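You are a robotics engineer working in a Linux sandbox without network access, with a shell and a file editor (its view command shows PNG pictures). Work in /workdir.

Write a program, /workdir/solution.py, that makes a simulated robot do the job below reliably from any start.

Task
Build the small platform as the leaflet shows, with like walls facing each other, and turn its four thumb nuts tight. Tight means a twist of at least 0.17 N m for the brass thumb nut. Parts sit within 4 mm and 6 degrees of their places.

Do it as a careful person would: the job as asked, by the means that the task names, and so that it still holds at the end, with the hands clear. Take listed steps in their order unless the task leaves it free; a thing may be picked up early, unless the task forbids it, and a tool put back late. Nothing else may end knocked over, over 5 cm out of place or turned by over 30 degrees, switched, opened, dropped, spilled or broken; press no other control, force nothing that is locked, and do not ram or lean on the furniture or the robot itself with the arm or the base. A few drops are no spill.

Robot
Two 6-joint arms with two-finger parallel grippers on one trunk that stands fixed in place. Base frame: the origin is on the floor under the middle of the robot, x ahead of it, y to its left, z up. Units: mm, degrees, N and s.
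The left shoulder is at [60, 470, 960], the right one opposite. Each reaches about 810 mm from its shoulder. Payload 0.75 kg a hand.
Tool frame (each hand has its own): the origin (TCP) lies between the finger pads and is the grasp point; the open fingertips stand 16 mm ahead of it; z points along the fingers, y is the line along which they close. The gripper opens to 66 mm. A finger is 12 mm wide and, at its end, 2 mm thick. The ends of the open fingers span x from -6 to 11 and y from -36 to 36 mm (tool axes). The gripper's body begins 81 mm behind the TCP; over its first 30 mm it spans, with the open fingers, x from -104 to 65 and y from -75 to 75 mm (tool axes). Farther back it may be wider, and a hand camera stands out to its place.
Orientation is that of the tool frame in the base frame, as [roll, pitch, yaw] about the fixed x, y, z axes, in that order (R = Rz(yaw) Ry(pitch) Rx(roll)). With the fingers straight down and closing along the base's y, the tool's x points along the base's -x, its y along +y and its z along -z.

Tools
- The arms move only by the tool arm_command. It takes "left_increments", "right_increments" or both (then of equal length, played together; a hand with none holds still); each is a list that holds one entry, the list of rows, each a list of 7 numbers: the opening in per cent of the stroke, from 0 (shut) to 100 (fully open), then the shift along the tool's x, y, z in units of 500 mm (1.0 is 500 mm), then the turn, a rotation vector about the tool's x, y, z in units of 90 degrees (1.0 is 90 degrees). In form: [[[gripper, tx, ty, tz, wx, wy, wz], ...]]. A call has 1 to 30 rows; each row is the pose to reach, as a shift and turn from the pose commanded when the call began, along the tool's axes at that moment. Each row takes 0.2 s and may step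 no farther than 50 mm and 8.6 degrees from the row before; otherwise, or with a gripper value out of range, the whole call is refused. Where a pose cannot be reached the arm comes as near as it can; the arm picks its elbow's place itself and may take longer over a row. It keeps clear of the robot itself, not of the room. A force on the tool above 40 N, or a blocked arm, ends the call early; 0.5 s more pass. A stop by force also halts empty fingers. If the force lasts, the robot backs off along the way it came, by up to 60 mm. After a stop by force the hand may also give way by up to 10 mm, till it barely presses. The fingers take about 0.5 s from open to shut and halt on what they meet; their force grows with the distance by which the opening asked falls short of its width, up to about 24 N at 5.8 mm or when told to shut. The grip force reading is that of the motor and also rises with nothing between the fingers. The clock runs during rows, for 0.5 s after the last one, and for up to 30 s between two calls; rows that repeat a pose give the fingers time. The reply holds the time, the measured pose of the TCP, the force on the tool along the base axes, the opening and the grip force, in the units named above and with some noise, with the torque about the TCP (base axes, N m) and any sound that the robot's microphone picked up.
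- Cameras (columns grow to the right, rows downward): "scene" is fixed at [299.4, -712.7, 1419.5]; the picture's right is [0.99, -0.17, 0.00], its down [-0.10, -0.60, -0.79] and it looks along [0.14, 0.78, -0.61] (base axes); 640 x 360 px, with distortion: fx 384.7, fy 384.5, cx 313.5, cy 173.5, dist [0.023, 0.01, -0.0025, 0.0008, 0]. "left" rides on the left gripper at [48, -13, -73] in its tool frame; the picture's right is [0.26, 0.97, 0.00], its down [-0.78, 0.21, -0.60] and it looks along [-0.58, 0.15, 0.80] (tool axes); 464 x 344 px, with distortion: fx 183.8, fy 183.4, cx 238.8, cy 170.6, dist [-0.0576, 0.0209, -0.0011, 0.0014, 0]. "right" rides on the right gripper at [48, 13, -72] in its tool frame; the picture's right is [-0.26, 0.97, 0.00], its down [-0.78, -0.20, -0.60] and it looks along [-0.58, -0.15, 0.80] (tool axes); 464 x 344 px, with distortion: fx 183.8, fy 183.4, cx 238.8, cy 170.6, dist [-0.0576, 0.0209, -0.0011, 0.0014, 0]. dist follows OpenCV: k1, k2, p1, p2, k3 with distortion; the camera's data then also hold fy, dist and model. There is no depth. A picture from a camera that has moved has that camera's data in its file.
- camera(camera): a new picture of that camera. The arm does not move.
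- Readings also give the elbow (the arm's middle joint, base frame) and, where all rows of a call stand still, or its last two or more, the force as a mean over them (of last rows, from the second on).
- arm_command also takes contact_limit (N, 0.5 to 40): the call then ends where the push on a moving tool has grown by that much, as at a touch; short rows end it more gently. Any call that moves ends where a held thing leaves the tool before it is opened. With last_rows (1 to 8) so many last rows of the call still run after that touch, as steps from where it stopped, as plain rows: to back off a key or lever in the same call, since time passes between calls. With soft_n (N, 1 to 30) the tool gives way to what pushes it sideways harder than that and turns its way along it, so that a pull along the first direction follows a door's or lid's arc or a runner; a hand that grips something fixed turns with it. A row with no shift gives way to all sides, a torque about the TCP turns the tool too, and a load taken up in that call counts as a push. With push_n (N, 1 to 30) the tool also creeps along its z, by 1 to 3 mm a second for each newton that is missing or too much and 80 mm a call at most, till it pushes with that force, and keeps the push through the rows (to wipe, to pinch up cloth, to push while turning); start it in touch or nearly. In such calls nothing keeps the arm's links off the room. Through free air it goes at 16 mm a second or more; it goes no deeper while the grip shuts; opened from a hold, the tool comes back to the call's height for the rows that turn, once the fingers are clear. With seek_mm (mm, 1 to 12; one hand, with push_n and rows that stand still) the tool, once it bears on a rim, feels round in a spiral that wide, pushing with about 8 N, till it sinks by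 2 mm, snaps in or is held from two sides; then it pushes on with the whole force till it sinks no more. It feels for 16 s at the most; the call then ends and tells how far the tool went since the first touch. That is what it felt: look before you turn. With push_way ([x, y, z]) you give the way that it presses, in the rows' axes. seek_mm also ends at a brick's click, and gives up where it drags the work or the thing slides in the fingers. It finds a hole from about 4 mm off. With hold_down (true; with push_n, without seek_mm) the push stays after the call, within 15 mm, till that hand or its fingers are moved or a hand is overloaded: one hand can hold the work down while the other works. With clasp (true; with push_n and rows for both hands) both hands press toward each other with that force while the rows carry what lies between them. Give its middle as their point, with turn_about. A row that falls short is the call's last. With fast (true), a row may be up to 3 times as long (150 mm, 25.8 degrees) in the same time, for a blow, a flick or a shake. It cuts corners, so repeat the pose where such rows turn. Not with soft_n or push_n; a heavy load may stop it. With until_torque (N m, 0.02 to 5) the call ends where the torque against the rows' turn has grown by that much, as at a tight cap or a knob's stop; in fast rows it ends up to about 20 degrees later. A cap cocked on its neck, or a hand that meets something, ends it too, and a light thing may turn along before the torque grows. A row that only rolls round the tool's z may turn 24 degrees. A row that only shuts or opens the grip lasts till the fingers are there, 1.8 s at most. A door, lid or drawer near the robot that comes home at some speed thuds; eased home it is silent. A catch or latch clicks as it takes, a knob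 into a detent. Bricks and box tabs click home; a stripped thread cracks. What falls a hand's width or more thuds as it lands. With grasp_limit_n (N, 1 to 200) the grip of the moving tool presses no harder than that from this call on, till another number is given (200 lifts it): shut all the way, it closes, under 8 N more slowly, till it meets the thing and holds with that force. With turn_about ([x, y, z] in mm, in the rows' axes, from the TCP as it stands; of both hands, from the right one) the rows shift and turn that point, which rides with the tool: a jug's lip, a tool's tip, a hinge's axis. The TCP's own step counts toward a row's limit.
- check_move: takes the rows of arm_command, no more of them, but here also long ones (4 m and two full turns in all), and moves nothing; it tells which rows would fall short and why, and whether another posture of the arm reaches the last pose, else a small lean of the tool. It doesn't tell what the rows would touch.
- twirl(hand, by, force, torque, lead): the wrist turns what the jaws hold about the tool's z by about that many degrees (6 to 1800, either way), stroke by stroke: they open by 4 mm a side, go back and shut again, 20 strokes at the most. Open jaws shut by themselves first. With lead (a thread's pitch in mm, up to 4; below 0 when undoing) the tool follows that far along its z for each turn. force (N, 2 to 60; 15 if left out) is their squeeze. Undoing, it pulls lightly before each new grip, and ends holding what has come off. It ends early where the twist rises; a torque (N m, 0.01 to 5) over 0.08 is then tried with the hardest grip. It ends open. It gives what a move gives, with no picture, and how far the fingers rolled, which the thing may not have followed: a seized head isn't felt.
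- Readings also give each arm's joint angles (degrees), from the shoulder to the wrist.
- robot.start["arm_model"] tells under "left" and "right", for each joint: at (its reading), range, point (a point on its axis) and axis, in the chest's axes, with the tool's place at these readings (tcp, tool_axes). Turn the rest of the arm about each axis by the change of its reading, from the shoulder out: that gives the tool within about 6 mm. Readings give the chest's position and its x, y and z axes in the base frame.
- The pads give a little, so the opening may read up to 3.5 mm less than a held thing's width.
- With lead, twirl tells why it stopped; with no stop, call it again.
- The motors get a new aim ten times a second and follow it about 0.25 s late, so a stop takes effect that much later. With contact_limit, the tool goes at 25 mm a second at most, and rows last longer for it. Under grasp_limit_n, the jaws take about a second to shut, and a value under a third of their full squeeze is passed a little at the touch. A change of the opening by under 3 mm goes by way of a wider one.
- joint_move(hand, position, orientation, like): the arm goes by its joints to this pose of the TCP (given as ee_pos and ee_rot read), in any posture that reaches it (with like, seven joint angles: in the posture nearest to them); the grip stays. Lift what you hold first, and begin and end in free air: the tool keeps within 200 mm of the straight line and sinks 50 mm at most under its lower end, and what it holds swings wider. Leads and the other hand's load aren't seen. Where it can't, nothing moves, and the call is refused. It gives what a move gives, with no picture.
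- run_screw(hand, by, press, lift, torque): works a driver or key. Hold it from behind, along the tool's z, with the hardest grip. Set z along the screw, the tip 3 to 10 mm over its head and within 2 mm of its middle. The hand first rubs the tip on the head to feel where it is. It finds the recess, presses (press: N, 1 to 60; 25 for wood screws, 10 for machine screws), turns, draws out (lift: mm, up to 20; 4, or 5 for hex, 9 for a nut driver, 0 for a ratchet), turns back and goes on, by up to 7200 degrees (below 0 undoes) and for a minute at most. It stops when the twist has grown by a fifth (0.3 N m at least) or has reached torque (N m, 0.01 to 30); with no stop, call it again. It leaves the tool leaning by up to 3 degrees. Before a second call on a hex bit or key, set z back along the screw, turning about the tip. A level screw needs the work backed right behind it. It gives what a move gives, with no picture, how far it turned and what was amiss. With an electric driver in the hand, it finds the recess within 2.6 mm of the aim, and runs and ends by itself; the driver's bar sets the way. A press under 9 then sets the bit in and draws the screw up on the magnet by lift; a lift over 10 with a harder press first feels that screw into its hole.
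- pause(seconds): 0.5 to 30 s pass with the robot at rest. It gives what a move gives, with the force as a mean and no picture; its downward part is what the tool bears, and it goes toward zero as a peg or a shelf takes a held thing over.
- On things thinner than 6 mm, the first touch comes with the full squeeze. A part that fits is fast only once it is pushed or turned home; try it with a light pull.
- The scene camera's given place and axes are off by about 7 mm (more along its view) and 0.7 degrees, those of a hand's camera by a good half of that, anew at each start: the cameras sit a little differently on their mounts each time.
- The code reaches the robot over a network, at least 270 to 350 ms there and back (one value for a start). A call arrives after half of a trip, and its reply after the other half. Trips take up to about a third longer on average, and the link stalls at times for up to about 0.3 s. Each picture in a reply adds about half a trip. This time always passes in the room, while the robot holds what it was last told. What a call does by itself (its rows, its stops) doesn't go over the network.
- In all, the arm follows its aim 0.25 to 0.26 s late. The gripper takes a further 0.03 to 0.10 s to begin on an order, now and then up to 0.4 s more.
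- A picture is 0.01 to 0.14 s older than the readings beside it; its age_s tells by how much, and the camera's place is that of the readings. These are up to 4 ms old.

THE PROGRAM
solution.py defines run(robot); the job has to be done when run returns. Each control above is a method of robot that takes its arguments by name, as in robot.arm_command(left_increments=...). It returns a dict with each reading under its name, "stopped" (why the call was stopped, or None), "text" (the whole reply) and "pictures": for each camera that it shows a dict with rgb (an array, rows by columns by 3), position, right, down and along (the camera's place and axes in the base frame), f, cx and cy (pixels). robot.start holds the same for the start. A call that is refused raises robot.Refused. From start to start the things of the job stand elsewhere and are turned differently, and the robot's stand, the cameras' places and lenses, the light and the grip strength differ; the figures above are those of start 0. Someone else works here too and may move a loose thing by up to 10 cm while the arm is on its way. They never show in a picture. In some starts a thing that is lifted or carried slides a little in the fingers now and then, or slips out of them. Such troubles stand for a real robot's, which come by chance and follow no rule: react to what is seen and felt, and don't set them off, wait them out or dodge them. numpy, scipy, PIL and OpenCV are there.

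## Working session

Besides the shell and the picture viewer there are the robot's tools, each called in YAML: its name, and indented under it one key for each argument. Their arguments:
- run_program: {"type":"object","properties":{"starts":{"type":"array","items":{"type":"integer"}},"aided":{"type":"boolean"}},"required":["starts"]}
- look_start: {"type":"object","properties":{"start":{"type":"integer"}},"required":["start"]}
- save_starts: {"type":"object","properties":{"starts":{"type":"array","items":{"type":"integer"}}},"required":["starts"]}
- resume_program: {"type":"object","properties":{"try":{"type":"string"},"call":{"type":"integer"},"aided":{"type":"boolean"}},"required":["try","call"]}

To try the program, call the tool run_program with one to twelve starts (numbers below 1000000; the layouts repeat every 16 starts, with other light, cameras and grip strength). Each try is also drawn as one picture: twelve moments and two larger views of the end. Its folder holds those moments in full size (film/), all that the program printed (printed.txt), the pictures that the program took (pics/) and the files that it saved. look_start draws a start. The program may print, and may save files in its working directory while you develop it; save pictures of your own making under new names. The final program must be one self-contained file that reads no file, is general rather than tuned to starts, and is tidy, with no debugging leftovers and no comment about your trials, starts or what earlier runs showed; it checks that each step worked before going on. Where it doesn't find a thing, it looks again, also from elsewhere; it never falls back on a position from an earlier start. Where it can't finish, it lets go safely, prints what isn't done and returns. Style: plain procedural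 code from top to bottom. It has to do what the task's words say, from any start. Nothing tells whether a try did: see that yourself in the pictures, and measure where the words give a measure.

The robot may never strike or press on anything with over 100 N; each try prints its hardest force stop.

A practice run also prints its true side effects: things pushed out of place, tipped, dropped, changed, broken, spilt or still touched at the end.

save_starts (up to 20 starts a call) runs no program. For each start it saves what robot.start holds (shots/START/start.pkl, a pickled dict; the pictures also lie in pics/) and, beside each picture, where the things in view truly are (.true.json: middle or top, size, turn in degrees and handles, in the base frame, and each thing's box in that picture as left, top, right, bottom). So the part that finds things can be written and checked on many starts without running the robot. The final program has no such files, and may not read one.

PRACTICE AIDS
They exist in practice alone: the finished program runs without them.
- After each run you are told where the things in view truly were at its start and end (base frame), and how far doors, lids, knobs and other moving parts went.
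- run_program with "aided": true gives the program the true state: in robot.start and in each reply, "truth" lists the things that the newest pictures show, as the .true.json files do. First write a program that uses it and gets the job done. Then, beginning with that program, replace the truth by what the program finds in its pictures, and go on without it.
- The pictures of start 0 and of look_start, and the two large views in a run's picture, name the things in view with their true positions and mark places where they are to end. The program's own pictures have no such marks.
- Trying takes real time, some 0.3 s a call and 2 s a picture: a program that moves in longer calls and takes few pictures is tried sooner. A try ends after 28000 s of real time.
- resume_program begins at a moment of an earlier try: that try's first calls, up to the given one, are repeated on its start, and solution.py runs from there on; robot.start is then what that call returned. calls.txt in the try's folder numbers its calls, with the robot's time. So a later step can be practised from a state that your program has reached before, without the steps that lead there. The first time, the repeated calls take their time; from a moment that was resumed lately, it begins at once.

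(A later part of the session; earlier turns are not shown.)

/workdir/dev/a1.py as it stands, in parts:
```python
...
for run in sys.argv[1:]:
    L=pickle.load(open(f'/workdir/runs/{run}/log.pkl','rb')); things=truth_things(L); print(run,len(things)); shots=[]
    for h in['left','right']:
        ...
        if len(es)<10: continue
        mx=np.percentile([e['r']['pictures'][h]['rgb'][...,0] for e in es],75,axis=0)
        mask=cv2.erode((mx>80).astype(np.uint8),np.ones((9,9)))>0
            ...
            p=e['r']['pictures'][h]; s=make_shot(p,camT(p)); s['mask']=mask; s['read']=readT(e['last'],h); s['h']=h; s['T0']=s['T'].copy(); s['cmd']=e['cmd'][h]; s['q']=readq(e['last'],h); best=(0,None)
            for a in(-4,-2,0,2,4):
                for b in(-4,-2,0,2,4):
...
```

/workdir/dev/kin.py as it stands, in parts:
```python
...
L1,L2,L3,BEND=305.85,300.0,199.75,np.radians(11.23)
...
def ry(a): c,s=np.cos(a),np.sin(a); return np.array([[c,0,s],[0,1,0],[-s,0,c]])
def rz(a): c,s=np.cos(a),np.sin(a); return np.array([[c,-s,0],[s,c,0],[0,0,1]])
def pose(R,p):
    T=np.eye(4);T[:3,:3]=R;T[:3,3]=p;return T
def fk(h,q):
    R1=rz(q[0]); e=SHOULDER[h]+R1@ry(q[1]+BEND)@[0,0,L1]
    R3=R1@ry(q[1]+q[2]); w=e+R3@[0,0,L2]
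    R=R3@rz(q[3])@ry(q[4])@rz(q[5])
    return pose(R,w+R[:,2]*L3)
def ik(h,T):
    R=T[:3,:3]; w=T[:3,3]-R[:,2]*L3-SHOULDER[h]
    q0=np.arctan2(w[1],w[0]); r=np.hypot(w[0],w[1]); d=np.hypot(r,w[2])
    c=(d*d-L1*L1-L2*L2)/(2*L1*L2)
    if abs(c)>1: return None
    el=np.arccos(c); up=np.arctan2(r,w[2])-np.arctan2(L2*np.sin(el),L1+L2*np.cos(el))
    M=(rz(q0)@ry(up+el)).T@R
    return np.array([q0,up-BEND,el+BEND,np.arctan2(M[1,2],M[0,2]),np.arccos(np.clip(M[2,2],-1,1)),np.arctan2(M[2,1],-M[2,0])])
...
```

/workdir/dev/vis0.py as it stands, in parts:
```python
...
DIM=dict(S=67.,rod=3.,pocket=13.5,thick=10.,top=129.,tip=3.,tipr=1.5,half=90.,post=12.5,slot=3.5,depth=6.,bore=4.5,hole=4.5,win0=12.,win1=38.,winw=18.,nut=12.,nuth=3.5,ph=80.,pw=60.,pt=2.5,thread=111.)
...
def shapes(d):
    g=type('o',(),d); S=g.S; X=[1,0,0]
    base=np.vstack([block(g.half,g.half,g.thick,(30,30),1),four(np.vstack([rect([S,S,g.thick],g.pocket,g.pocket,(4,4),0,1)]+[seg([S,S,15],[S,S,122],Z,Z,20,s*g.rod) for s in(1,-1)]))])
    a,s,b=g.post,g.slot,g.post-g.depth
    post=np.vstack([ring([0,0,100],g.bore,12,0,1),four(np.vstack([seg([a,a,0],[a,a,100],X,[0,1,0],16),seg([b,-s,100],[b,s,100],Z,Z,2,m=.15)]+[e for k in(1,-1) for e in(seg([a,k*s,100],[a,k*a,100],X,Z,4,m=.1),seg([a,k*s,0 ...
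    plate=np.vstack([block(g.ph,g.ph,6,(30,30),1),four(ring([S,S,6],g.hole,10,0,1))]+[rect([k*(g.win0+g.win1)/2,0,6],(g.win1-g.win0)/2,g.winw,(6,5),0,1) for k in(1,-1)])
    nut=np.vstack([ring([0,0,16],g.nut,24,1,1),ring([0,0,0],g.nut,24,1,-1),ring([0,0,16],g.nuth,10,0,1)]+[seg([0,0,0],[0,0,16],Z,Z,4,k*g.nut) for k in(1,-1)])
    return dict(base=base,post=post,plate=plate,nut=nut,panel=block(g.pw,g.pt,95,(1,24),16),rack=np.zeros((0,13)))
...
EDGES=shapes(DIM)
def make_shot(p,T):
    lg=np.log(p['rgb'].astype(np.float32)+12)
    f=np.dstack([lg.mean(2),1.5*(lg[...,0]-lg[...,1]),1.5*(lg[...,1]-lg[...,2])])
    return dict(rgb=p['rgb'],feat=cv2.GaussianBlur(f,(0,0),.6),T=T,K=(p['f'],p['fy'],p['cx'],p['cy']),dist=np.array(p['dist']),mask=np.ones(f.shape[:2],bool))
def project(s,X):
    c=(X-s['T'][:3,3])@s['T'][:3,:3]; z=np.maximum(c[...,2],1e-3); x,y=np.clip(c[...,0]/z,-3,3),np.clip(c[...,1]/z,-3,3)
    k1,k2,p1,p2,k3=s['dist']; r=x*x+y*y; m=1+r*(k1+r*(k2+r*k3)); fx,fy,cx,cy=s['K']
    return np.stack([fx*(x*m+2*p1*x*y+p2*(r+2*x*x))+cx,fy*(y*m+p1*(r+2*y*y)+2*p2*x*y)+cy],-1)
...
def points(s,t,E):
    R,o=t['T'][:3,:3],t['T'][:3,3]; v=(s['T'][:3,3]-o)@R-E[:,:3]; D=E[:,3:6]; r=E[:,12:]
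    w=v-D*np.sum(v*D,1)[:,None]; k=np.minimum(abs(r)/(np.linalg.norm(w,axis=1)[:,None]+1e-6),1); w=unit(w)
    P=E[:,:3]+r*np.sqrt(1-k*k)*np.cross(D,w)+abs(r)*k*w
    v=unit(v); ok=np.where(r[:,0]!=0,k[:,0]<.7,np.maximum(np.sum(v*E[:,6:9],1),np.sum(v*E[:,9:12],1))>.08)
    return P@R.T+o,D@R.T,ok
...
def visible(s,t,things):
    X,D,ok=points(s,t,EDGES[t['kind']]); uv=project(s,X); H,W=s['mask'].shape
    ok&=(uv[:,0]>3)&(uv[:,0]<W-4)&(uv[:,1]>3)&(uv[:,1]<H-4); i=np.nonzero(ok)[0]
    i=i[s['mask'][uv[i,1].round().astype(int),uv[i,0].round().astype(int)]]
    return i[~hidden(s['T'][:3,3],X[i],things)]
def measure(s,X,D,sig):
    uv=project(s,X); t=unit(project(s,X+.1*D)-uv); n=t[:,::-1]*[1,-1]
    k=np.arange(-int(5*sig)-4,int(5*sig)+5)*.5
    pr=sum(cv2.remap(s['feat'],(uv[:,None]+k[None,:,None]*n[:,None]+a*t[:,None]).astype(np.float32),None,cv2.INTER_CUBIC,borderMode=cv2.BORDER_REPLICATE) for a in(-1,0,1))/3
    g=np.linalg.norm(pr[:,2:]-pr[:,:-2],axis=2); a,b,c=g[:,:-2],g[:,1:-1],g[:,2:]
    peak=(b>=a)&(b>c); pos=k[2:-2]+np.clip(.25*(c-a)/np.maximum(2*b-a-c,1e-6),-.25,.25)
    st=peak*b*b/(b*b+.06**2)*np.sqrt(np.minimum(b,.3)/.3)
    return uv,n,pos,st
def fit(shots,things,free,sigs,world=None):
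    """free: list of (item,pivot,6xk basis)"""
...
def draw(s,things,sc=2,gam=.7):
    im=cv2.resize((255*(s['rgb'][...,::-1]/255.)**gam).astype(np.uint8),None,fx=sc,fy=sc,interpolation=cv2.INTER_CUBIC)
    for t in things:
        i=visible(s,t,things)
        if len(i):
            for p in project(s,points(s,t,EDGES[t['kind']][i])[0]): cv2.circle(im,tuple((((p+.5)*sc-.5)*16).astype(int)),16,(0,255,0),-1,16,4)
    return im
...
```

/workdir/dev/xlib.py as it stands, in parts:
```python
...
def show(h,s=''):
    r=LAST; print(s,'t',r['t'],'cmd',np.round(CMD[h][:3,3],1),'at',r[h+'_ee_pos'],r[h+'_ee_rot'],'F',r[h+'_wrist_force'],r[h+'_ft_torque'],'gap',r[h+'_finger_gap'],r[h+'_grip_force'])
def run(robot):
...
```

View /workdir/v/a.png

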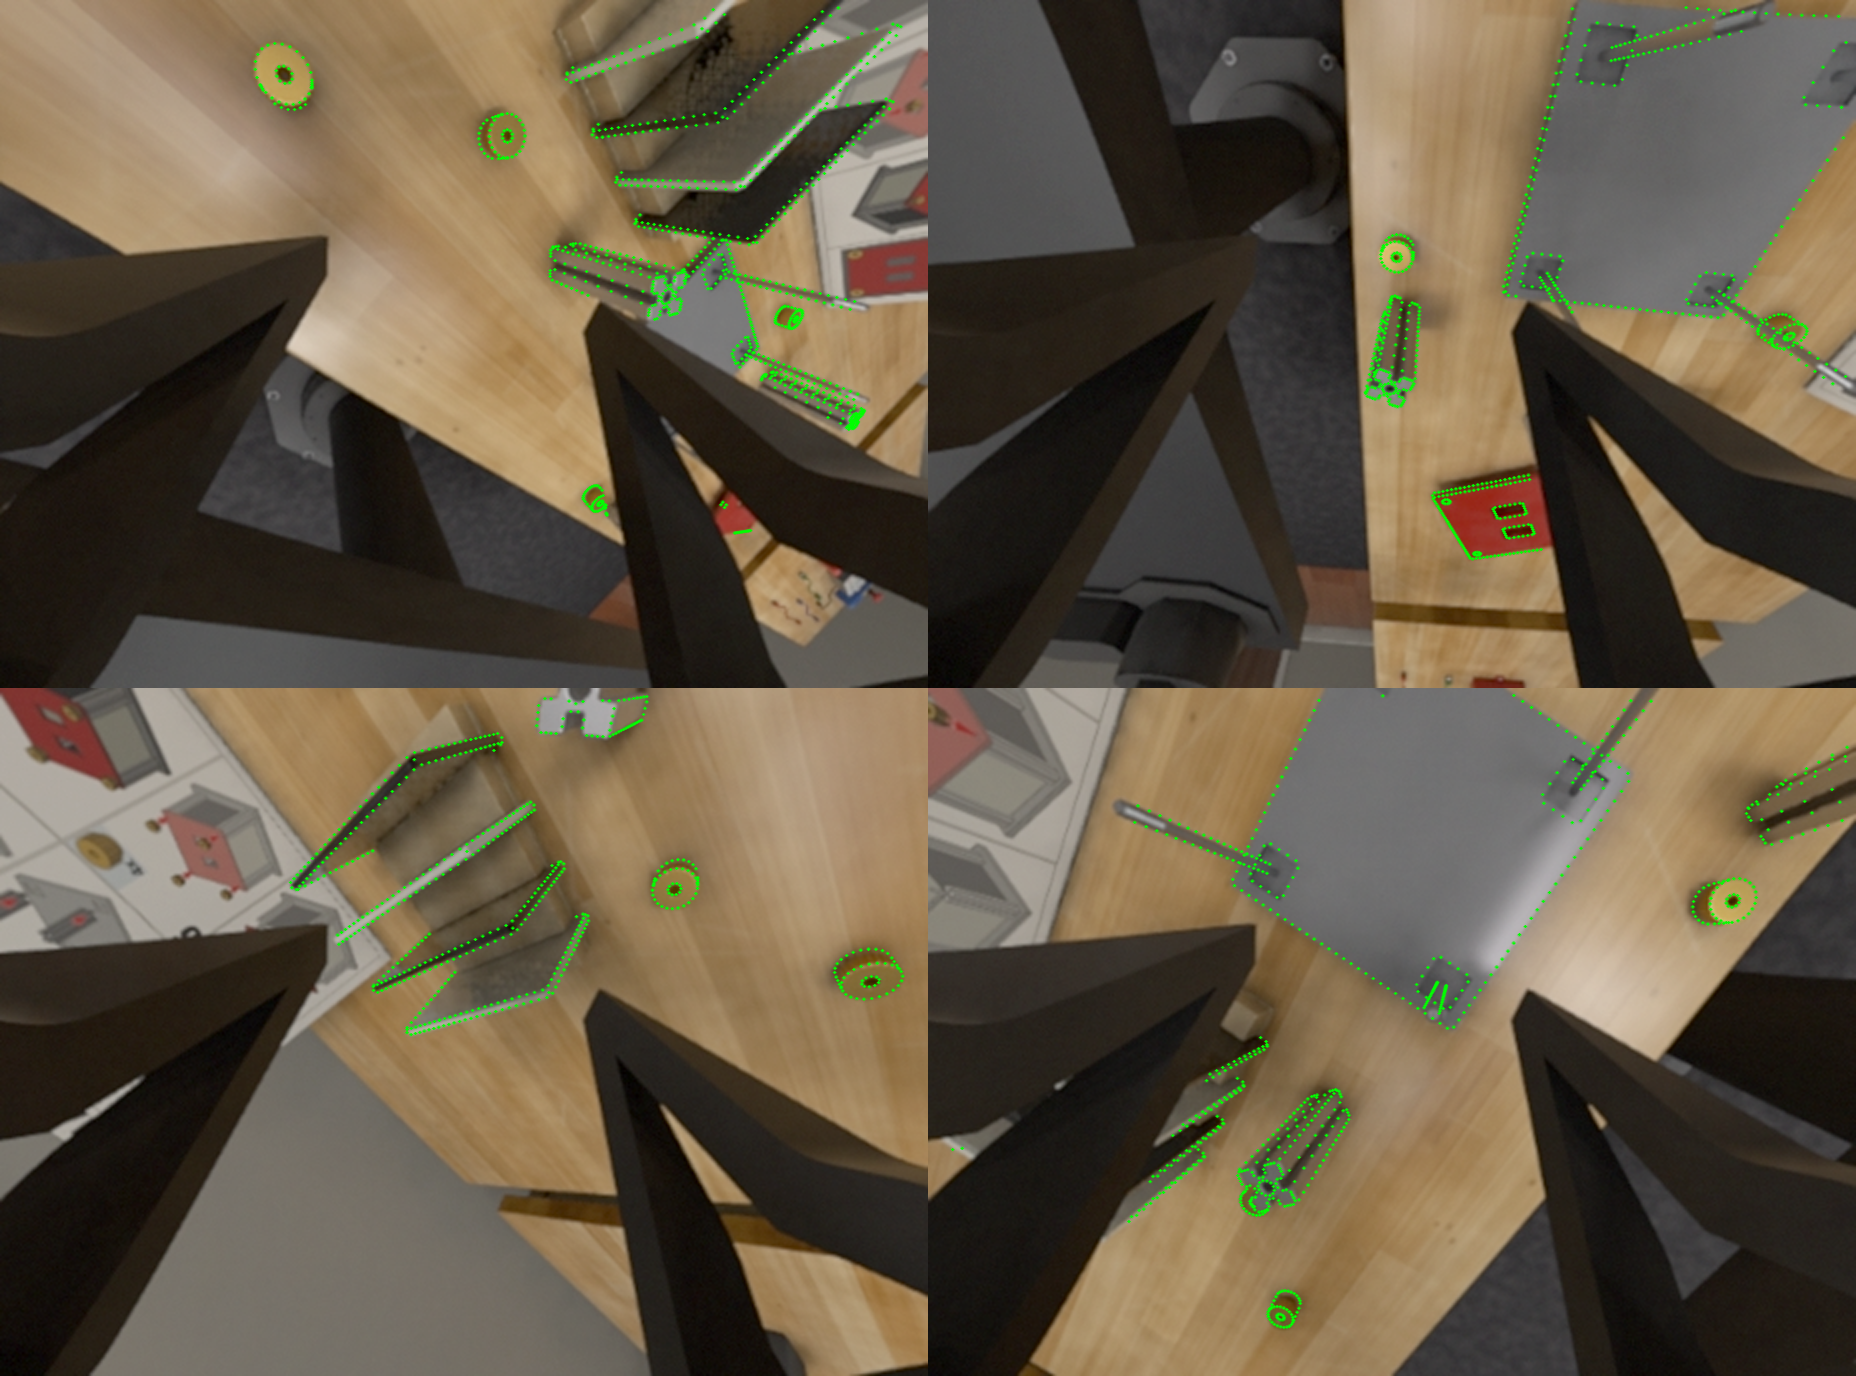

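```bash
cd /workdir/dev; export OPENBLAS_NUM_THREADS=1; sed -i 's/in(-4,-2,0,2,4)/in(-4.5,-1.5,1.5,4.5)/' a1.py; (python3 a1.py 005_start1 > /tmp/o1 &  python3 a1.py 005_start9 005_start11 > /tmp/o2; wait)
cat > a2.py <<'E'
from vis0 import *
import sys,vis0
np.set_printoptions(precision=2,suppress=True,linewidth=200)
keys=['S','rod','pocket','thick','half','post','slot','depth','bore','hole','win0','win1','winw','nut','nuth','ph','pw','pt']
for run in sys.argv[1:]:
    things,shots=pickle.load(open(f'/workdir/runs/{run}/fit.pkl','rb')); shots=[s for s in shots if s['score']>.5]
    d=dict(DIM); 
    for t in things: t['T0']=t['T'].copy()
    for sig in[1.5,1.2,1,.8,.7,.6,.6,.6]:
        EDGES.update(shapes(d)); alt=[shapes({**d,k:d[k]+.01}) for k in keys]
        N=6*len(shots)+6*len(things)+len(keys)+4; H=np.zeros((N,N)); b=np.zeros(N); o=6*len(shots); o2=o+6*len(things); res=[]
        for si,s in enumerate(shots):
            for ti,t in enumerate(things):
                i=visible(s,t,things)
                if not len(i): continue
                X,D,_=points(s,t,EDGES[t['kind']][i]); uv,n,pos,st=measure(s,X,D,sig)
                g=np.stack([np.sum((project(s,X+.01*e)-uv)*n,1)*100 for e in np.eye(3)],1)
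                j=np.hstack([-g,-np.cross(X-s['T'][:3,3],g),g,np.cross(X-t['T'][:3,3],g),np.array([np.sum((points(s,t,a[t['kind']][i])[0]-X)*g,1)*100 for a in alt]).T,n*(uv-s['K'][2:])/s['K'][:2],n])
                c=np.r_[6*si:6*si+6,o+6*ti:o+6*ti+6,o2:N]
                w=st*np.exp(-.5*(pos/sig)**2); tot=w.sum(1); r=(w*pos).sum(1)/(tot+1e-9); W=tot/(tot+.25)
                H[np.ix_(c,c)]+=j.T@(j*W[:,None]); b[c]+=j.T@(W*r); res.append(r[W>.5])
        for ti,t in enumerate(things):
            e=np.r_[t['T'][:3,3]-t['T0'][:3,3],Ro.from_matrix(t['T'][:3,:3]@t['T0'][:3,:3].T).as_rotvec()]
            w=1/np.array([.3,.3,.3,.005,.005,.005] if t['kind']=='panel' else [.3,.3,.01,1e-4,1e-4,.005])**2; c=np.r_[o+6*ti:o+6*ti+6]; H[c,c]+=w; b[c]-=w*e
        H[np.r_[N-4:N],np.r_[N-4:N]]+=float(os.environ.get('KW',1e8))
        x=np.linalg.solve(H+np.eye(N)*1e-2,b)
        for k,it in enumerate(shots+things):
            it['T']=pose(Ro.from_rotvec(x[6*k+3:6*k+6]).as_matrix()@it['T'][:3,:3],it['T'][:3,3]+x[6*k:6*k+3]); it['H']=H[6*k:6*k+6,6*k:6*k+6]
        for s in shots: s['K']=np.array(s['K'])+x[-4:]
        for k,v in zip(keys,x[o2:]): d[k]+=v
    print(run,len(shots),'rms',np.concatenate(res).std(),' '.join(f'{k}={d[k]:.2f}' for k in keys),shots[0]['K'])
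    if 'KW' not in os.environ: pickle.dump((things,shots),open(f'/workdir/runs/{run}/fit2.pkl','wb'))
E
python3 a2.py 005_start1 005_start6 005_start9 005_start11 & KW=0 python3 a2.py 005_start6 005_start11 005_start9 > /tmp/o3; wait; cat /tmp/o3
```

```text
005_start1 36 rms 0.3492464144952181 S=67.54 rod=2.70 pocket=13.20 thick=12.79 half=89.94 post=12.20 slot=3.05 depth=5.57 bore=3.08 hole=3.38 win0=14.16 win1=37.79 winw=19.56 nut=11.95 nuth=2.86 ph=79.18 pw=59.21 pt=2.18 [183.8 183.4 238.8 170.6]
005_start6 25 rms 0.3489966377227897 S=67.57 rod=2.60 pocket=13.24 thick=13.65 half=90.15 post=12.30 slot=3.00 depth=5.56 bore=2.99 hole=3.86 win0=16.71 win1=36.61 winw=19.19 nut=12.19 nuth=2.62 ph=78.49 pw=58.91 pt=2.43 [183.8 183.4 238.8 170.6]
005_start9 23 rms 0.35256933862431966 S=67.68 rod=2.42 pocket=13.28 thick=13.09 half=90.19 post=12.25 slot=2.85 depth=4.91 bore=2.62 hole=4.01 win0=16.95 win1=35.45 winw=19.17 nut=12.09 nuth=2.35 ph=78.11 pw=59.13 pt=2.24 [183.8 183.4 238.8 170.6]
005_start11 25 rms 0.3539796380153297 S=67.52 rod=2.57 pocket=13.25 thick=14.21 half=89.96 post=12.24 slot=3.02 depth=5.25 bore=2.84 hole=3.52 win0=15.38 win1=36.83 winw=19.33 nut=12.19 nuth=2.49 ph=78.84 pw=59.04 pt=2.27 [183.8 183.4 238.8 170.6]
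005_start6 25 rms 0.348623930126342 S=67.57 rod=2.60 pocket=13.24 thick=13.61 half=90.19 post=12.31 slot=3.00 depth=5.56 bore=3.01 hole=3.82 win0=16.91 win1=36.67 winw=19.21 nut=12.19 nuth=2.62 ph=78.54 pw=58.95 pt=2.42 [183.65 182.97 238.46 170.51]
005_start11 25 rms 0.3448092250248536 S=67.54 rod=2.57 pocket=13.26 thick=13.98 half=90.00 post=12.25 slot=3.02 depth=5.24 bore=2.84 hole=3.52 win0=15.44 win1=36.80 winw=19.33 nut=12.19 nuth=2.49 ph=78.89 pw=58.97 pt=2.25 [183.9  183.06 238.34 170.74]
005_start9 23 rms 0.3516299717206932 S=67.79 rod=2.43 pocket=13.31 thick=12.89 half=90.31 post=12.26 slot=2.85 depth=4.97 bore=2.62 hole=3.97 win0=16.96 win1=35.49 winw=19.20 nut=12.09 nuth=2.34 ph=78.13 pw=59.03 pt=2.23 [184.38 183.63 238.18 170.94]
```

```bash
cd /workdir/dev; export OPENBLAS_NUM_THREADS=1; sed -i 's/^DIM=.*/DIM=dict(S=67.5,rod=2.6,pocket=13.3,thick=15.,top=129.,half=90.,post=12.3,slot=3.,depth=5.5,bore=3.,hole=3.5,win0=14.,win1=38.,winw=20.,nut=12.,nuth=2.8,ph=80.,pw=60.,pt=2.5)/' vis0.py; sed -i 's/for sig in\[1.5,1.2,1,.8,.7,.6,.6,.6\]/for sig in[2,2,1.5,1.5,1.2,1.2,1,1,.8,.8,.7,.6,.6,.6]/' a2.py; python3 a2.py 005_start1 005_start6 > /tmp/o3 & python3 a2.py 005_start9 005_start11; wait; cat /tmp/o3
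cat > a3.py <<'E'
from vis0 import *
import sys
from scipy.optimize import least_squares
np.set_printoptions(precision=2,suppress=True,linewidth=200)
def mount(h):
    s=1 if h=='left' else -1
    R=np.array([[.256*s,.967,0],[-.7755,.2052*s,-.597],[-.577,.1527*s,.802]]).T
    return pose(Ro.from_matrix(R).as_matrix(),[48,-13*s,-72.2])
def grav(q):
    a,b=q[1]+BEND,q[1]+q[2]; R=ry(b)@rz(q[3])@ry(q[4])@rz(q[5]); c=R@[-.02,0,.1]; g=np.array([0,0,-1.])
    tq=np.cross(c,g)*7
    return np.array([0,np.sin(a)*6+np.sin(b)*3.3+tq[1],np.sin(b)*3.3+tq[1],tq@ry(b)[:,2],tq@(ry(b)@rz(q[3]))[:,1],tq@R[:,2]])
if __name__=='__main__':
  for run in sys.argv[1:]:
    things,allshots=pickle.load(open(f'/workdir/runs/{run}/fit2.pkl','rb'))
    for h in['left','right']:
        shots=[s for s in allshots if s['h']==h]
        if len(shots)<8: continue
        for s in shots:
            C=np.linalg.inv(s['H']+np.eye(6)*1e-3)*1.0+np.diag([.3,.3,.3,.001,.001,.001])**2; s['W']=np.linalg.cholesky(np.linalg.inv(C)).T
            s['q']=ik(h,s['read'])
        def errs(x):
            o=[]
            for s in shots:
                q=s['q']; g=grav(q); C=fk(h,q+np.radians(x[:6]+x[12:18]*g+x[18:24]*np.tanh(g/.03)))@pose(Ro.from_rotvec(np.radians(x[9:12])).as_matrix()@mount(h)[:3,:3],mount(h)[:3,3]+x[6:9])
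                o.append(np.r_[C[:3,3]+x[24:27]-s['T'][:3,3],Ro.from_matrix(C[:3,:3]@s['T'][:3,:3].T).as_rotvec()])
            return np.array(o)
        for name,pr in[('off',[1e-4]*15),('flex',[2]*6+[1e-4]*9),('play',[1e-4]*6+[1]*6+[1e-4]*3),('all',[2]*6+[1]*6+[3]*3)]:
            pr=np.r_[[3]*6,[5]*3,[2]*3,pr]
            r=least_squares(lambda x:np.r_[np.concatenate([s['W']@e for s,e in zip(shots,errs(x))]),x/pr],np.zeros(27),loss='soft_l1',x_scale=pr)
            e=errs(r.x); x=r.x; print(run,h,name,'cost %.0f'%r.cost,np.median(abs(e),0)*[1,1,1,57,57,57],'| off',x[:6],'cam',x[6:12],'' if name=='off' else x[13:18] if name=='flex' else x[19:24] if name=='play' else x[13:])
E
python3 a3.py 005_start1 005_start6 005_start9 005_start11
```

```text
005_start9 23 rms 0.35064035718829994 S=67.67 rod=2.41 pocket=13.29 thick=13.15 half=90.20 post=12.24 slot=2.84 depth=4.91 bore=2.62 hole=3.83 win0=16.96 win1=35.48 winw=19.18 nut=12.10 nuth=2.35 ph=78.11 pw=59.12 pt=2.24 [183.8 183.4 238.8 170.6]
005_start11 25 rms 0.3498713713804481 S=67.52 rod=2.57 pocket=13.25 thick=14.22 half=89.95 post=12.24 slot=3.02 depth=5.23 bore=2.84 hole=3.29 win0=16.74 win1=36.75 winw=19.39 nut=12.20 nuth=2.49 ph=78.92 pw=59.06 pt=2.20 [183.8 183.4 238.8 170.6]
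005_start1 36 rms 0.34528416670022893 S=67.52 rod=2.69 pocket=13.19 thick=13.02 half=89.90 post=12.21 slot=3.06 depth=5.58 bore=3.08 hole=3.40 win0=14.16 win1=37.78 winw=19.57 nut=11.97 nuth=2.85 ph=79.16 pw=59.19 pt=2.17 [183.8 183.4 238.8 170.6]
005_start6 25 rms 0.3499327076445781 S=67.55 rod=2.60 pocket=13.23 thick=13.76 half=90.12 post=12.30 slot=2.99 depth=5.57 bore=2.98 hole=0.23 win0=17.05 win1=36.59 winw=19.20 nut=12.20 nuth=2.62 ph=78.64 pw=58.91 pt=2.43 [183.8 183.4 238.8 170.6]
005_start1 left off cost 342 [1.88 1.1  1.53 0.16 0.12 0.17] | off [ 2.13 -1.3   1.52 -6.28 -1.91 -0.11] cam [ 7.27  2.65 -8.56  0.14 -0.09 -0.55] 
005_start1 left flex cost 311 [1.6  0.81 0.62 0.16 0.12 0.14] | off [ 2.17 -2.19  3.17 -6.22 -1.58 -0.11] cam [ 7.41  2.64 -6.71  0.15 -0.02 -0.55] [ 0.12 -0.55  0.61  0.06 -0.81]
005_start1 left play cost 325 [1.74 1.04 1.67 0.08 0.19 0.15] | off [ 2.18 -1.22  1.36 -6.31 -1.75 -0.09] cam [ 7.02  2.41 -7.69  0.14 -0.4  -0.51] [-0.13  0.14  0.35  0.13 -0.27]
005_start1 left all cost 194 [0.57 0.67 0.5  0.11 0.09 0.14] | off [ 1.93 -0.04  0.6  -6.29 -1.13 -0.38] cam [ 7.23  1.56 -9.55 -0.   -0.   -0.55] [-0.   -0.37 -0.36 -0.22 -0.04 -0.   -0.    0.07  0.04  0.02 -0.03 -5.39  5.7  -2.21]
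005_start1 right off cost 66 [0.48 0.68 0.53 0.06 0.08 0.04] | off [ 0.85  0.67 -0.92 -2.45  0.91  2.1 ] cam [ 4.77  1.28 -2.79  0.16  0.06  0.77] 
005_start1 right flex cost 56 [0.48 0.51 0.35 0.04 0.06 0.03] | off [ 0.86  0.98 -0.74 -2.46  0.84  2.11] cam [ 4.75  1.22 -3.35  0.13  0.    0.78] [-0.04 -0.06  0.26  0.1   0.11]
005_start1 right play cost 65 [0.54 0.62 0.5  0.02 0.08 0.03] | off [ 0.85  0.58 -0.83 -2.46  0.85  2.1 ] cam [ 4.71  1.21 -2.65  0.16  0.05  0.78] [ 0.06 -0.09  0.01  0.09  0.02]
005_start1 right all cost 28 [0.29 0.33 0.13 0.03 0.07 0.03] | off [ 0.75  0.2   0.08 -2.47  0.65  2.01] cam [ 4.71  0.92 -3.85  0.13 -0.01  0.8 ] [ 0.   -0.09  0.63  0.02 -0.19 -0.    0.02  0.01 -0.04  0.03  0.01  1.78  2.76 -0.37]
005_start6 left off cost 252 [1.62 1.36 1.23 0.11 0.16 0.07] | off [ 1.04  1.13 -1.81 -1.16  3.35  0.69] cam [-2.69  4.21 10.02 -0.45 -0.02 -0.05] 
005_start6 left flex cost 214 [0.98 1.26 0.43 0.14 0.17 0.06] | off [ 1.08  2.1  -2.42 -1.17  3.14  0.73] cam [-2.59  4.35  7.63 -0.4  -0.02 -0.04] [-0.11  0.19  0.29 -0.5   0.23]
005_start6 left play cost 249 [1.83 1.41 1.11 0.14 0.14 0.07] | off [ 1.05  0.94 -1.67 -1.19  3.23  0.7 ] cam [-2.71  4.09 10.82 -0.48 -0.09 -0.04] [ 0.1  -0.16  0.1   0.26 -0.08]
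005_start6 left all cost 46 [0.2  0.25 0.26 0.06 0.11 0.04] | off [ 0.39  0.07  0.03 -1.08  2.85  0.24] cam [-2.23  4.21  7.78 -0.44 -0.06 -0.26] [ 0.01 -0.06 -0.37 -0.2   1.63  0.    0.01  0.    0.   -0.01 -0.03  9.27  1.04 -0.93]
005_start9 left off cost 116 [0.53 0.34 0.37 0.17 0.1  0.09] | off [ 0.24 -0.06 -0.32 -0.57  0.49 -3.46] cam [-3.36 -3.56  2.28 -0.35  0.05 -0.54] 
005_start9 left flex cost 105 [0.33 0.26 0.33 0.16 0.09 0.08] | off [ 0.25  0.23  0.16 -0.58  0.48 -3.46] cam [-3.24 -3.63  1.71 -0.36  0.07 -0.53] [-0.03 -0.17 -0.33  0.06  1.89]
005_start9 left play cost 115 [0.53 0.31 0.34 0.17 0.11 0.09] | off [ 0.25 -0.05 -0.29 -0.59  0.48 -3.45] cam [-3.35 -3.59  2.22 -0.36  0.08 -0.53] [-0.01 -0.03 -0.02 -0.01  0.09]
005_start9 left all cost 100 [0.43 0.32 0.32 0.23 0.11 0.08] | off [ 0.25  0.58 -0.24 -0.6   0.28 -3.47] cam [-3.34 -3.69  2.76 -0.36  0.08 -0.53] [-0.06 -0.06 -0.6   0.17  0.24  0.    0.06 -0.03  0.05 -0.01  0.1  -0.65  0.81  2.43]
005_start11 left off cost 108 [0.53 0.56 0.83 0.05 0.14 0.04] | off [-0.1  -0.36  0.66 -0.59 -1.41  2.06] cam [  1.11  -4.29 -12.26  -0.32  -0.39   1.41] 
005_start11 left flex cost 86 [0.55 0.51 0.55 0.1  0.14 0.04] | off [-0.09 -0.89  1.19 -0.6  -1.26  2.07] cam [  1.07  -4.23 -11.03  -0.32  -0.4    1.4 ] [ 0.08 -0.17  0.28  0.22 -0.61]
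005_start11 left play cost 105 [0.54 0.56 0.82 0.05 0.14 0.04] | off [-0.09 -0.29  0.62 -0.61 -1.44  2.08] cam [  1.24  -4.24 -12.65  -0.34  -0.32   1.4 ] [-0.03  0.07 -0.05 -0.1   0.05]
005_start11 left all cost 45 [0.41 0.14 0.47 0.06 0.1  0.03] | off [ 0.23 -0.15  0.31 -0.66 -1.22  2.33] cam [  0.99  -3.82 -11.51  -0.27  -0.35   1.48] [ 0.03 -0.1   0.75  0.18 -0.15  0.   -0.02  0.03 -0.07 -0.03 -0.01 -3.78  0.54 -0.27]
```

```bash
cd /workdir/dev; export OPENBLAS_NUM_THREADS=1; python3 - <<'E'
s=open('vis0.py').read()
a=s.index("    lg=np.log(p['rgb']"); b=s.index("def project")
s=s[:a]+"""    return dict(rgb=p['rgb'],feat=feat(p['rgb']),T=T,K=(p['f'],p['fy'],p['cx'],p['cy']),dist=np.array(p['dist']),mask=np.ones(p['rgb'].shape[:2],bool))
def feat(rgb):
    f=(rgb.astype(np.float32)/128)**float(os.environ.get('GAM',1))
    return cv2.GaussianBlur(f@np.array([[.33,1.5,0],[.34,-1.5,1.5],[.33,0,-1.5]],np.float32),(0,0),.6)
"""+s[b:]
s=s.replace("    st=peak*b*b","    b=b/(pr[:,2:-2,0]+.15)\n    st=peak*b*b")
open('vis0.py','w').write(s)
s=open('a2.py').read().replace("    d=dict(DIM); ","    d=dict(DIM)\n    for s in shots: s['feat']=feat(s['rgb'])")
open('a2.py','w').write(s)
E
KW=1e8 GAM=2.2 python3 a2.py 005_start1 005_start6 005_start9 005_start11 > /tmp/o3 & python3 a2.py 005_start1 005_start6 005_start9 005_start11; wait; cat /tmp/o3; python3 a3.py 005_start1 005_start6 005_start9 005_start11 | grep all
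```

```text
005_start1 36 rms 0.30881905478896254 S=67.51 rod=2.79 pocket=13.25 thick=13.36 half=89.85 post=12.21 slot=3.26 depth=5.74 bore=3.35 hole=3.74 win0=14.07 win1=37.82 winw=19.71 nut=12.04 nuth=3.05 ph=79.56 pw=59.62 pt=2.09 [183.8 183.4 238.8 170.6]
005_start6 25 rms 0.323194732165441 S=67.49 rod=2.77 pocket=13.30 thick=13.98 half=89.97 post=12.28 slot=3.24 depth=5.72 bore=3.31 hole=4.07 win0=14.87 win1=37.27 winw=19.72 nut=12.13 nuth=2.84 ph=79.12 pw=59.20 pt=2.37 [183.8 183.4 238.8 170.6]
005_start9 23 rms 0.2998672093076086 S=67.60 rod=2.64 pocket=13.35 thick=13.75 half=90.06 post=12.32 slot=3.18 depth=5.21 bore=2.88 hole=4.35 win0=15.22 win1=37.00 winw=19.87 nut=12.26 nuth=2.88 ph=79.39 pw=59.45 pt=2.24 [183.8 183.4 238.8 170.6]
005_start11 25 rms 0.309927036627679 S=67.51 rod=2.73 pocket=13.32 thick=14.28 half=90.01 post=12.31 slot=3.29 depth=5.46 bore=3.02 hole=4.06 win0=14.00 win1=37.61 winw=19.82 nut=12.24 nuth=2.79 ph=79.43 pw=59.27 pt=2.37 [183.8 183.4 238.8 170.6]
005_start1 36 rms 0.31988296615005835 S=67.46 rod=2.93 pocket=13.33 thick=13.86 half=89.88 post=12.21 slot=3.49 depth=5.90 bore=3.62 hole=4.03 win0=13.85 win1=37.91 winw=20.01 nut=12.06 nuth=3.33 ph=79.92 pw=59.94 pt=2.02 [183.8 183.4 238.8 170.6]
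005_start6 25 rms 0.35020165168898154 S=67.42 rod=2.95 pocket=13.39 thick=14.54 half=89.91 post=12.31 slot=3.54 depth=5.92 bore=3.59 hole=4.33 win0=13.47 win1=38.07 winw=20.48 nut=12.14 nuth=3.20 ph=79.94 pw=59.68 pt=2.26 [183.8 183.4 238.8 170.6]
005_start9 23 rms 0.32404370585193326 S=67.49 rod=2.92 pocket=13.47 thick=14.58 half=90.01 post=12.45 slot=3.62 depth=5.55 bore=3.16 hole=4.45 win0=13.79 win1=38.05 winw=20.49 nut=12.47 nuth=3.23 ph=80.46 pw=59.87 pt=2.25 [183.8 183.4 238.8 170.6]
005_start11 25 rms 0.31296930212593 S=67.45 rod=2.91 pocket=13.41 thick=14.58 half=90.05 post=12.38 slot=3.62 depth=9.22 bore=3.25 hole=4.34 win0=13.48 win1=38.50 winw=20.52 nut=12.31 nuth=3.14 ph=79.92 pw=59.67 pt=2.47 [183.8 183.4 238.8 170.6]
005_start1 left all cost 164 [0.23 0.51 0.45 0.09 0.12 0.07] | off [ 1.96  0.03  0.69 -6.28 -1.02 -0.39] cam [ 7.34  1.59 -9.76  0.02  0.01 -0.56] [-0.01 -0.43 -0.37 -0.24  0.11  0.    0.    0.08  0.02  0.01 -0.02 -5.61  5.41 -2.44]
005_start1 right all cost 22 [0.22 0.21 0.2  0.03 0.07 0.02] | off [ 0.74  0.2   0.08 -2.47  0.63  1.99] cam [ 4.68  0.85 -3.72  0.12 -0.    0.8 ] [ 0.   -0.09  0.63  0.06 -0.16 -0.    0.02  0.01 -0.04  0.02  0.01  1.63  2.82 -0.33]
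005_start6 left all cost 44 [0.3  0.2  0.35 0.07 0.08 0.04] | off [ 0.39  0.12 -0.02 -1.05  2.75  0.23] cam [-2.41  4.37  8.2  -0.39 -0.03 -0.27] [ 0.   -0.03 -0.2  -0.18  1.17 -0.    0.01 -0.   -0.    0.02 -0.02  8.85  1.04 -0.28]
005_start9 left all cost 81 [0.35 0.31 0.22 0.14 0.09 0.07] | off [ 0.24  0.48 -0.2  -0.57  0.29 -3.48] cam [-3.31 -3.65  2.74 -0.34  0.07 -0.53] [-0.05 -0.06 -0.79  0.14  0.27 -0.    0.05 -0.02  0.06 -0.01  0.1  -0.67  0.67  1.99]
005_start11 left all cost 37 [0.31 0.17 0.41 0.05 0.07 0.03] | off [ 0.25 -0.12  0.35 -0.65 -1.36  2.34] cam [  0.84  -3.8  -10.85  -0.27  -0.35   1.49] [ 0.03 -0.08  0.51  0.28  0.08 -0.   -0.01  0.04 -0.03 -0.01 -0.01 -3.94  0.23  1.05]
```

```bash
cd /workdir/dev; export OPENBLAS_NUM_THREADS=1; sed -i "s/environ.get('GAM',1)/environ.get('GAM',2.2)/; s/^DIM=.*/DIM=dict(S=67.5,rod=3,pocket=13.4,thick=14.,top=129.,half=90.,post=12.3,slot=3.5,depth=6,bore=3.6,hole=4.3,win0=14.,win1=38.,winw=20.,nut=12.1,nuth=3.2,ph=80.,pw=60.,pt=2.25)/" vis0.py
cat > a4.py <<'E'
from a3 import *
CAM={('005_start1','left'):[7.34,1.59,-9.76,.02,.01,-.56],('005_start1','right'):[4.68,.85,-3.72,.12,0,.8],('005_start6','left'):[-2.41,4.37,8.2,-.39,-.03,-.27],('005_start9','left'):[-3.31,-3.65,2.74,-.34,.07,-.53],('005_start11','left'):[.84,-3.8,-10.85,-.27,-.35,1.49]}
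def fshots():
    out=[]
    for (run,h),x in CAM.items():
        x=np.array(x); M=pose(Ro.from_rotvec(np.radians(x[3:])).as_matrix()@mount(h)[:3,:3],mount(h)[:3,3]+x[:3])
        for e in pickle.load(open(f'/workdir/runs/{run}/log.pkl','rb')):
            if e['tag']=='finger' and e['kw']['camera']==h:
                s=make_shot(e['r']['pictures'][h],M.copy()); s['gap']=e['last'][h+'_finger_gap']; s['run']=(run,h); out.append(s)
    return out
if __name__=='__main__':
    ims=[]
    for s in fshots():
        if s['gap']>60 and s['run'] in[('005_start1','left'),('005_start11','left')]:
          for sg in(1,-1):
            xs,zs=np.meshgrid(np.arange(-45,45,.2),np.arange(25,-85,-.2)); X=np.dstack([xs,xs*0+sg*s['gap']/2,zs])
            im=cv2.remap(s['rgb'][...,::-1],project(s,X).astype(np.float32),None,cv2.INTER_CUBIC); im=(255*(im/255.)**.5).astype(np.uint8)
            for x in range(-40,45,10): cv2.line(im,((x+45)*5,0),((x+45)*5,999),(0,255,0) if x==0 else (0,150,0)); cv2.putText(im,str(x),((x+45)*5,12),0,.4,(0,0,255))
            for z in range(-80,25,10): cv2.line(im,(0,(25-z)*5),(999,(25-z)*5),(0,255,0) if z==0 else(0,150,0)); cv2.putText(im,str(z),(0,(25-z)*5),0,.4,(0,0,255))
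            ims.append(im)
    cv2.imwrite('../v/a.png',np.hstack(ims))
E
python3 a4.py
```

```text
(no output)
```

View /workdir/v/a.png

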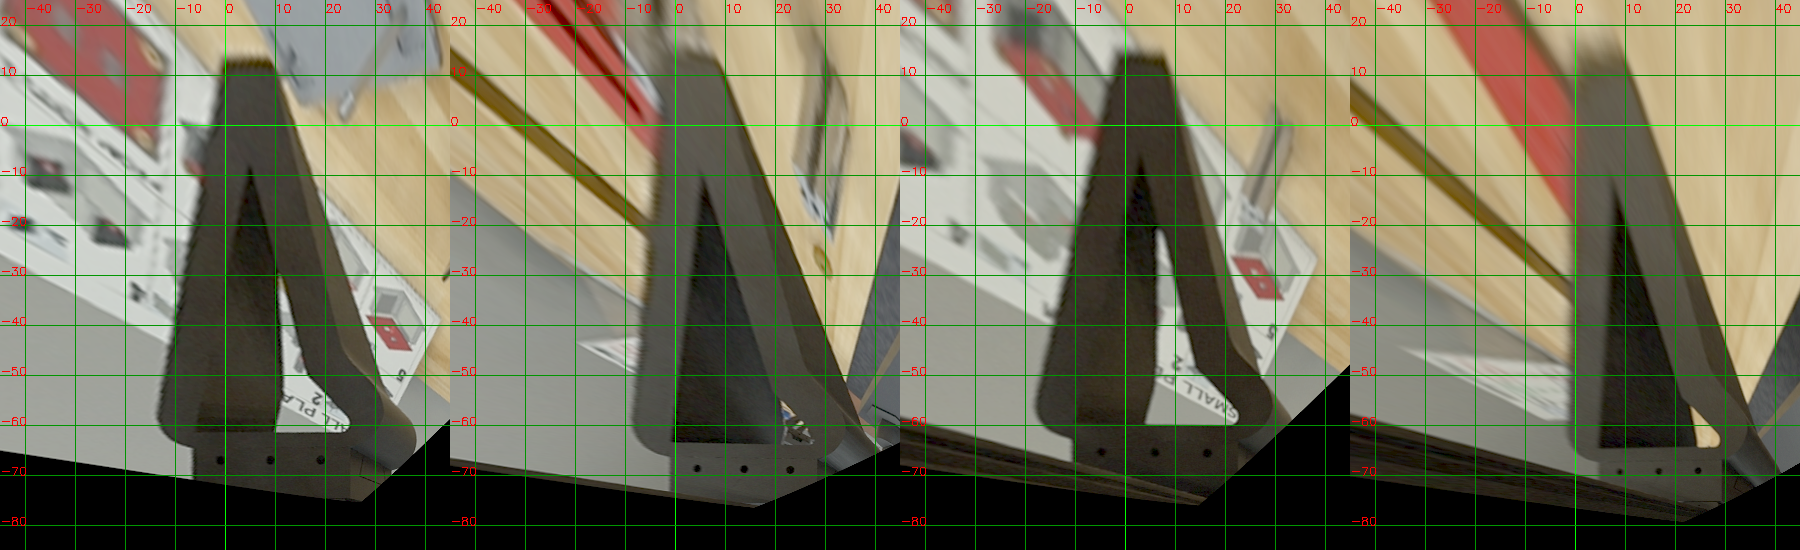

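```bash
cd /workdir/dev; export OPENBLAS_NUM_THREADS=1; cat > a5.py <<'E'
from a4 import *
S=fshots(); runs=list(CAM)
# A x,y,z ; B x ; C x,y (z=-55); D x,y (z=-42); E y ; F x,y (z=-42) ; bulge x,z,r ; hole apex x,z; hole far x(z=-55); hole near x (z=-42)
g0=np.array([-.5,0,14, 9, -13,2, 22,2, 2, 22,18, 24,-57,7.])
def model(g,gap):
    E=[]
    for k in(1,-1):
        P=lambda x,y,z:[x,k*(gap/2+y),z]
        A,B,C,D,Eo,F=P(g[0],g[1],g[2]),P(g[3],g[1],g[2]),P(g[4],g[5],-55),P(g[6],g[7],-42),P(g[3],g[8],g[2]),P(g[9],g[10],-42)
        inner=[0,-k,0]; near=[1,0,.2]
        E+=[seg(A,C,inner,inner,24,m=.03),seg(A,B,inner,inner,4,m=.15),seg(Eo,F,near,near,16,m=.05),seg(P(g[11],6,g[12]),P(g[11],18,g[12]),Z,Z,6,-k*g[13])]
    return np.vstack(E)
M0={s['run']:s['T'].copy() for s in S}
I=dict(T=np.eye(4))
def setc(x):
    for s in S:
        c=x[len(g0)+7*runs.index(s['run']):][:7]; M=M0[s['run']]
        s['T']=pose(rz(np.radians(c[6])),[0,0,0])@pose(Ro.from_rotvec(np.radians(c[3:6])).as_matrix()@M[:3,:3],M[:3,3]+c[:3])
x=np.r_[g0,np.zeros(7*len(runs))]; pr=np.r_[[5]*len(g0),[.4,.4,1,.15,.15,.15,5]*len(runs)]; x0=x.copy()
S=[s for s in S if s['gap']>20]
for sig in[12,8,6,4,3,2,1.5,1,1]:
    setc(x); obs=[]
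    for s in S:
        X,D,ok=points(s,I,model(x,s['gap'])); uv=project(s,X); ok&=(uv>4).all(1)&(uv<[459,339]).all(1); i=np.nonzero(ok)[0]
        uv,n,pos,st=measure(s,X[i],D[i],sig); w=st**4*np.exp(-.5*(pos/sig)**2); tot=w.sum(1); r=(w*pos).sum(1)/(tot+1e-9)
        obs.append((i,uv+n*r[:,None],n,np.sqrt(tot/(tot+.25))/sig))
    def f(x):
        setc(x); return np.concatenate([np.sum((project(s,points(s,I,model(x,s['gap'])[i])[0])-uv)*n,1)*w for s,(i,uv,n,w) in zip(S,obs)]+[(x-x0)/pr])
    r=least_squares(f,x,max_nfev=3); x=r.x
print(x[:len(g0)],r.fun.std(),np.mean(np.concatenate([o[3] for o in obs]))); print(x[len(g0):].reshape(-1,7)); setc(x)
pickle.dump({s['run']:s['T'] for s in S},open('mounts.pkl','wb'))
ims=[]
SOLID['f']=[]
for s in [S[0],S[1],S[5],S[6],S[7],S[10]]:
    EDGES['f']=model(x,s['gap']); ims.append(draw(s,[dict(kind='f',T=np.eye(4))],1.3,.5))
cv2.imwrite('../v/a.png',np.vstack([np.hstack(ims[:3]),np.hstack(ims[3:])]))
E
time python3 a5.py
```

```text
[ -1.96   0.01  15.89   8.06 -26.88   6.98  22.     2.     2.34  20.09  26.64  17.23 -47.74   8.59] 0.32082827992452984 0.793493180612705
[[ 0.07 -0.3   0.21  0.01  0.16  0.04  0.79]
 [ 0.16 -0.12  0.15  0.01 -0.06  0.02 -1.08]
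 [ 0.05 -0.24 -0.25 -0.04  0.01  0.03  0.4 ]
 [-0.07 -0.28 -0.58 -0.03 -0.14  0.03  0.3 ]
 [-0.06 -0.09 -0.27  0.04  0.03  0.01 -1.59]]
real	0m11.422s
user	0m11.243s
sys	0m0.164s
```

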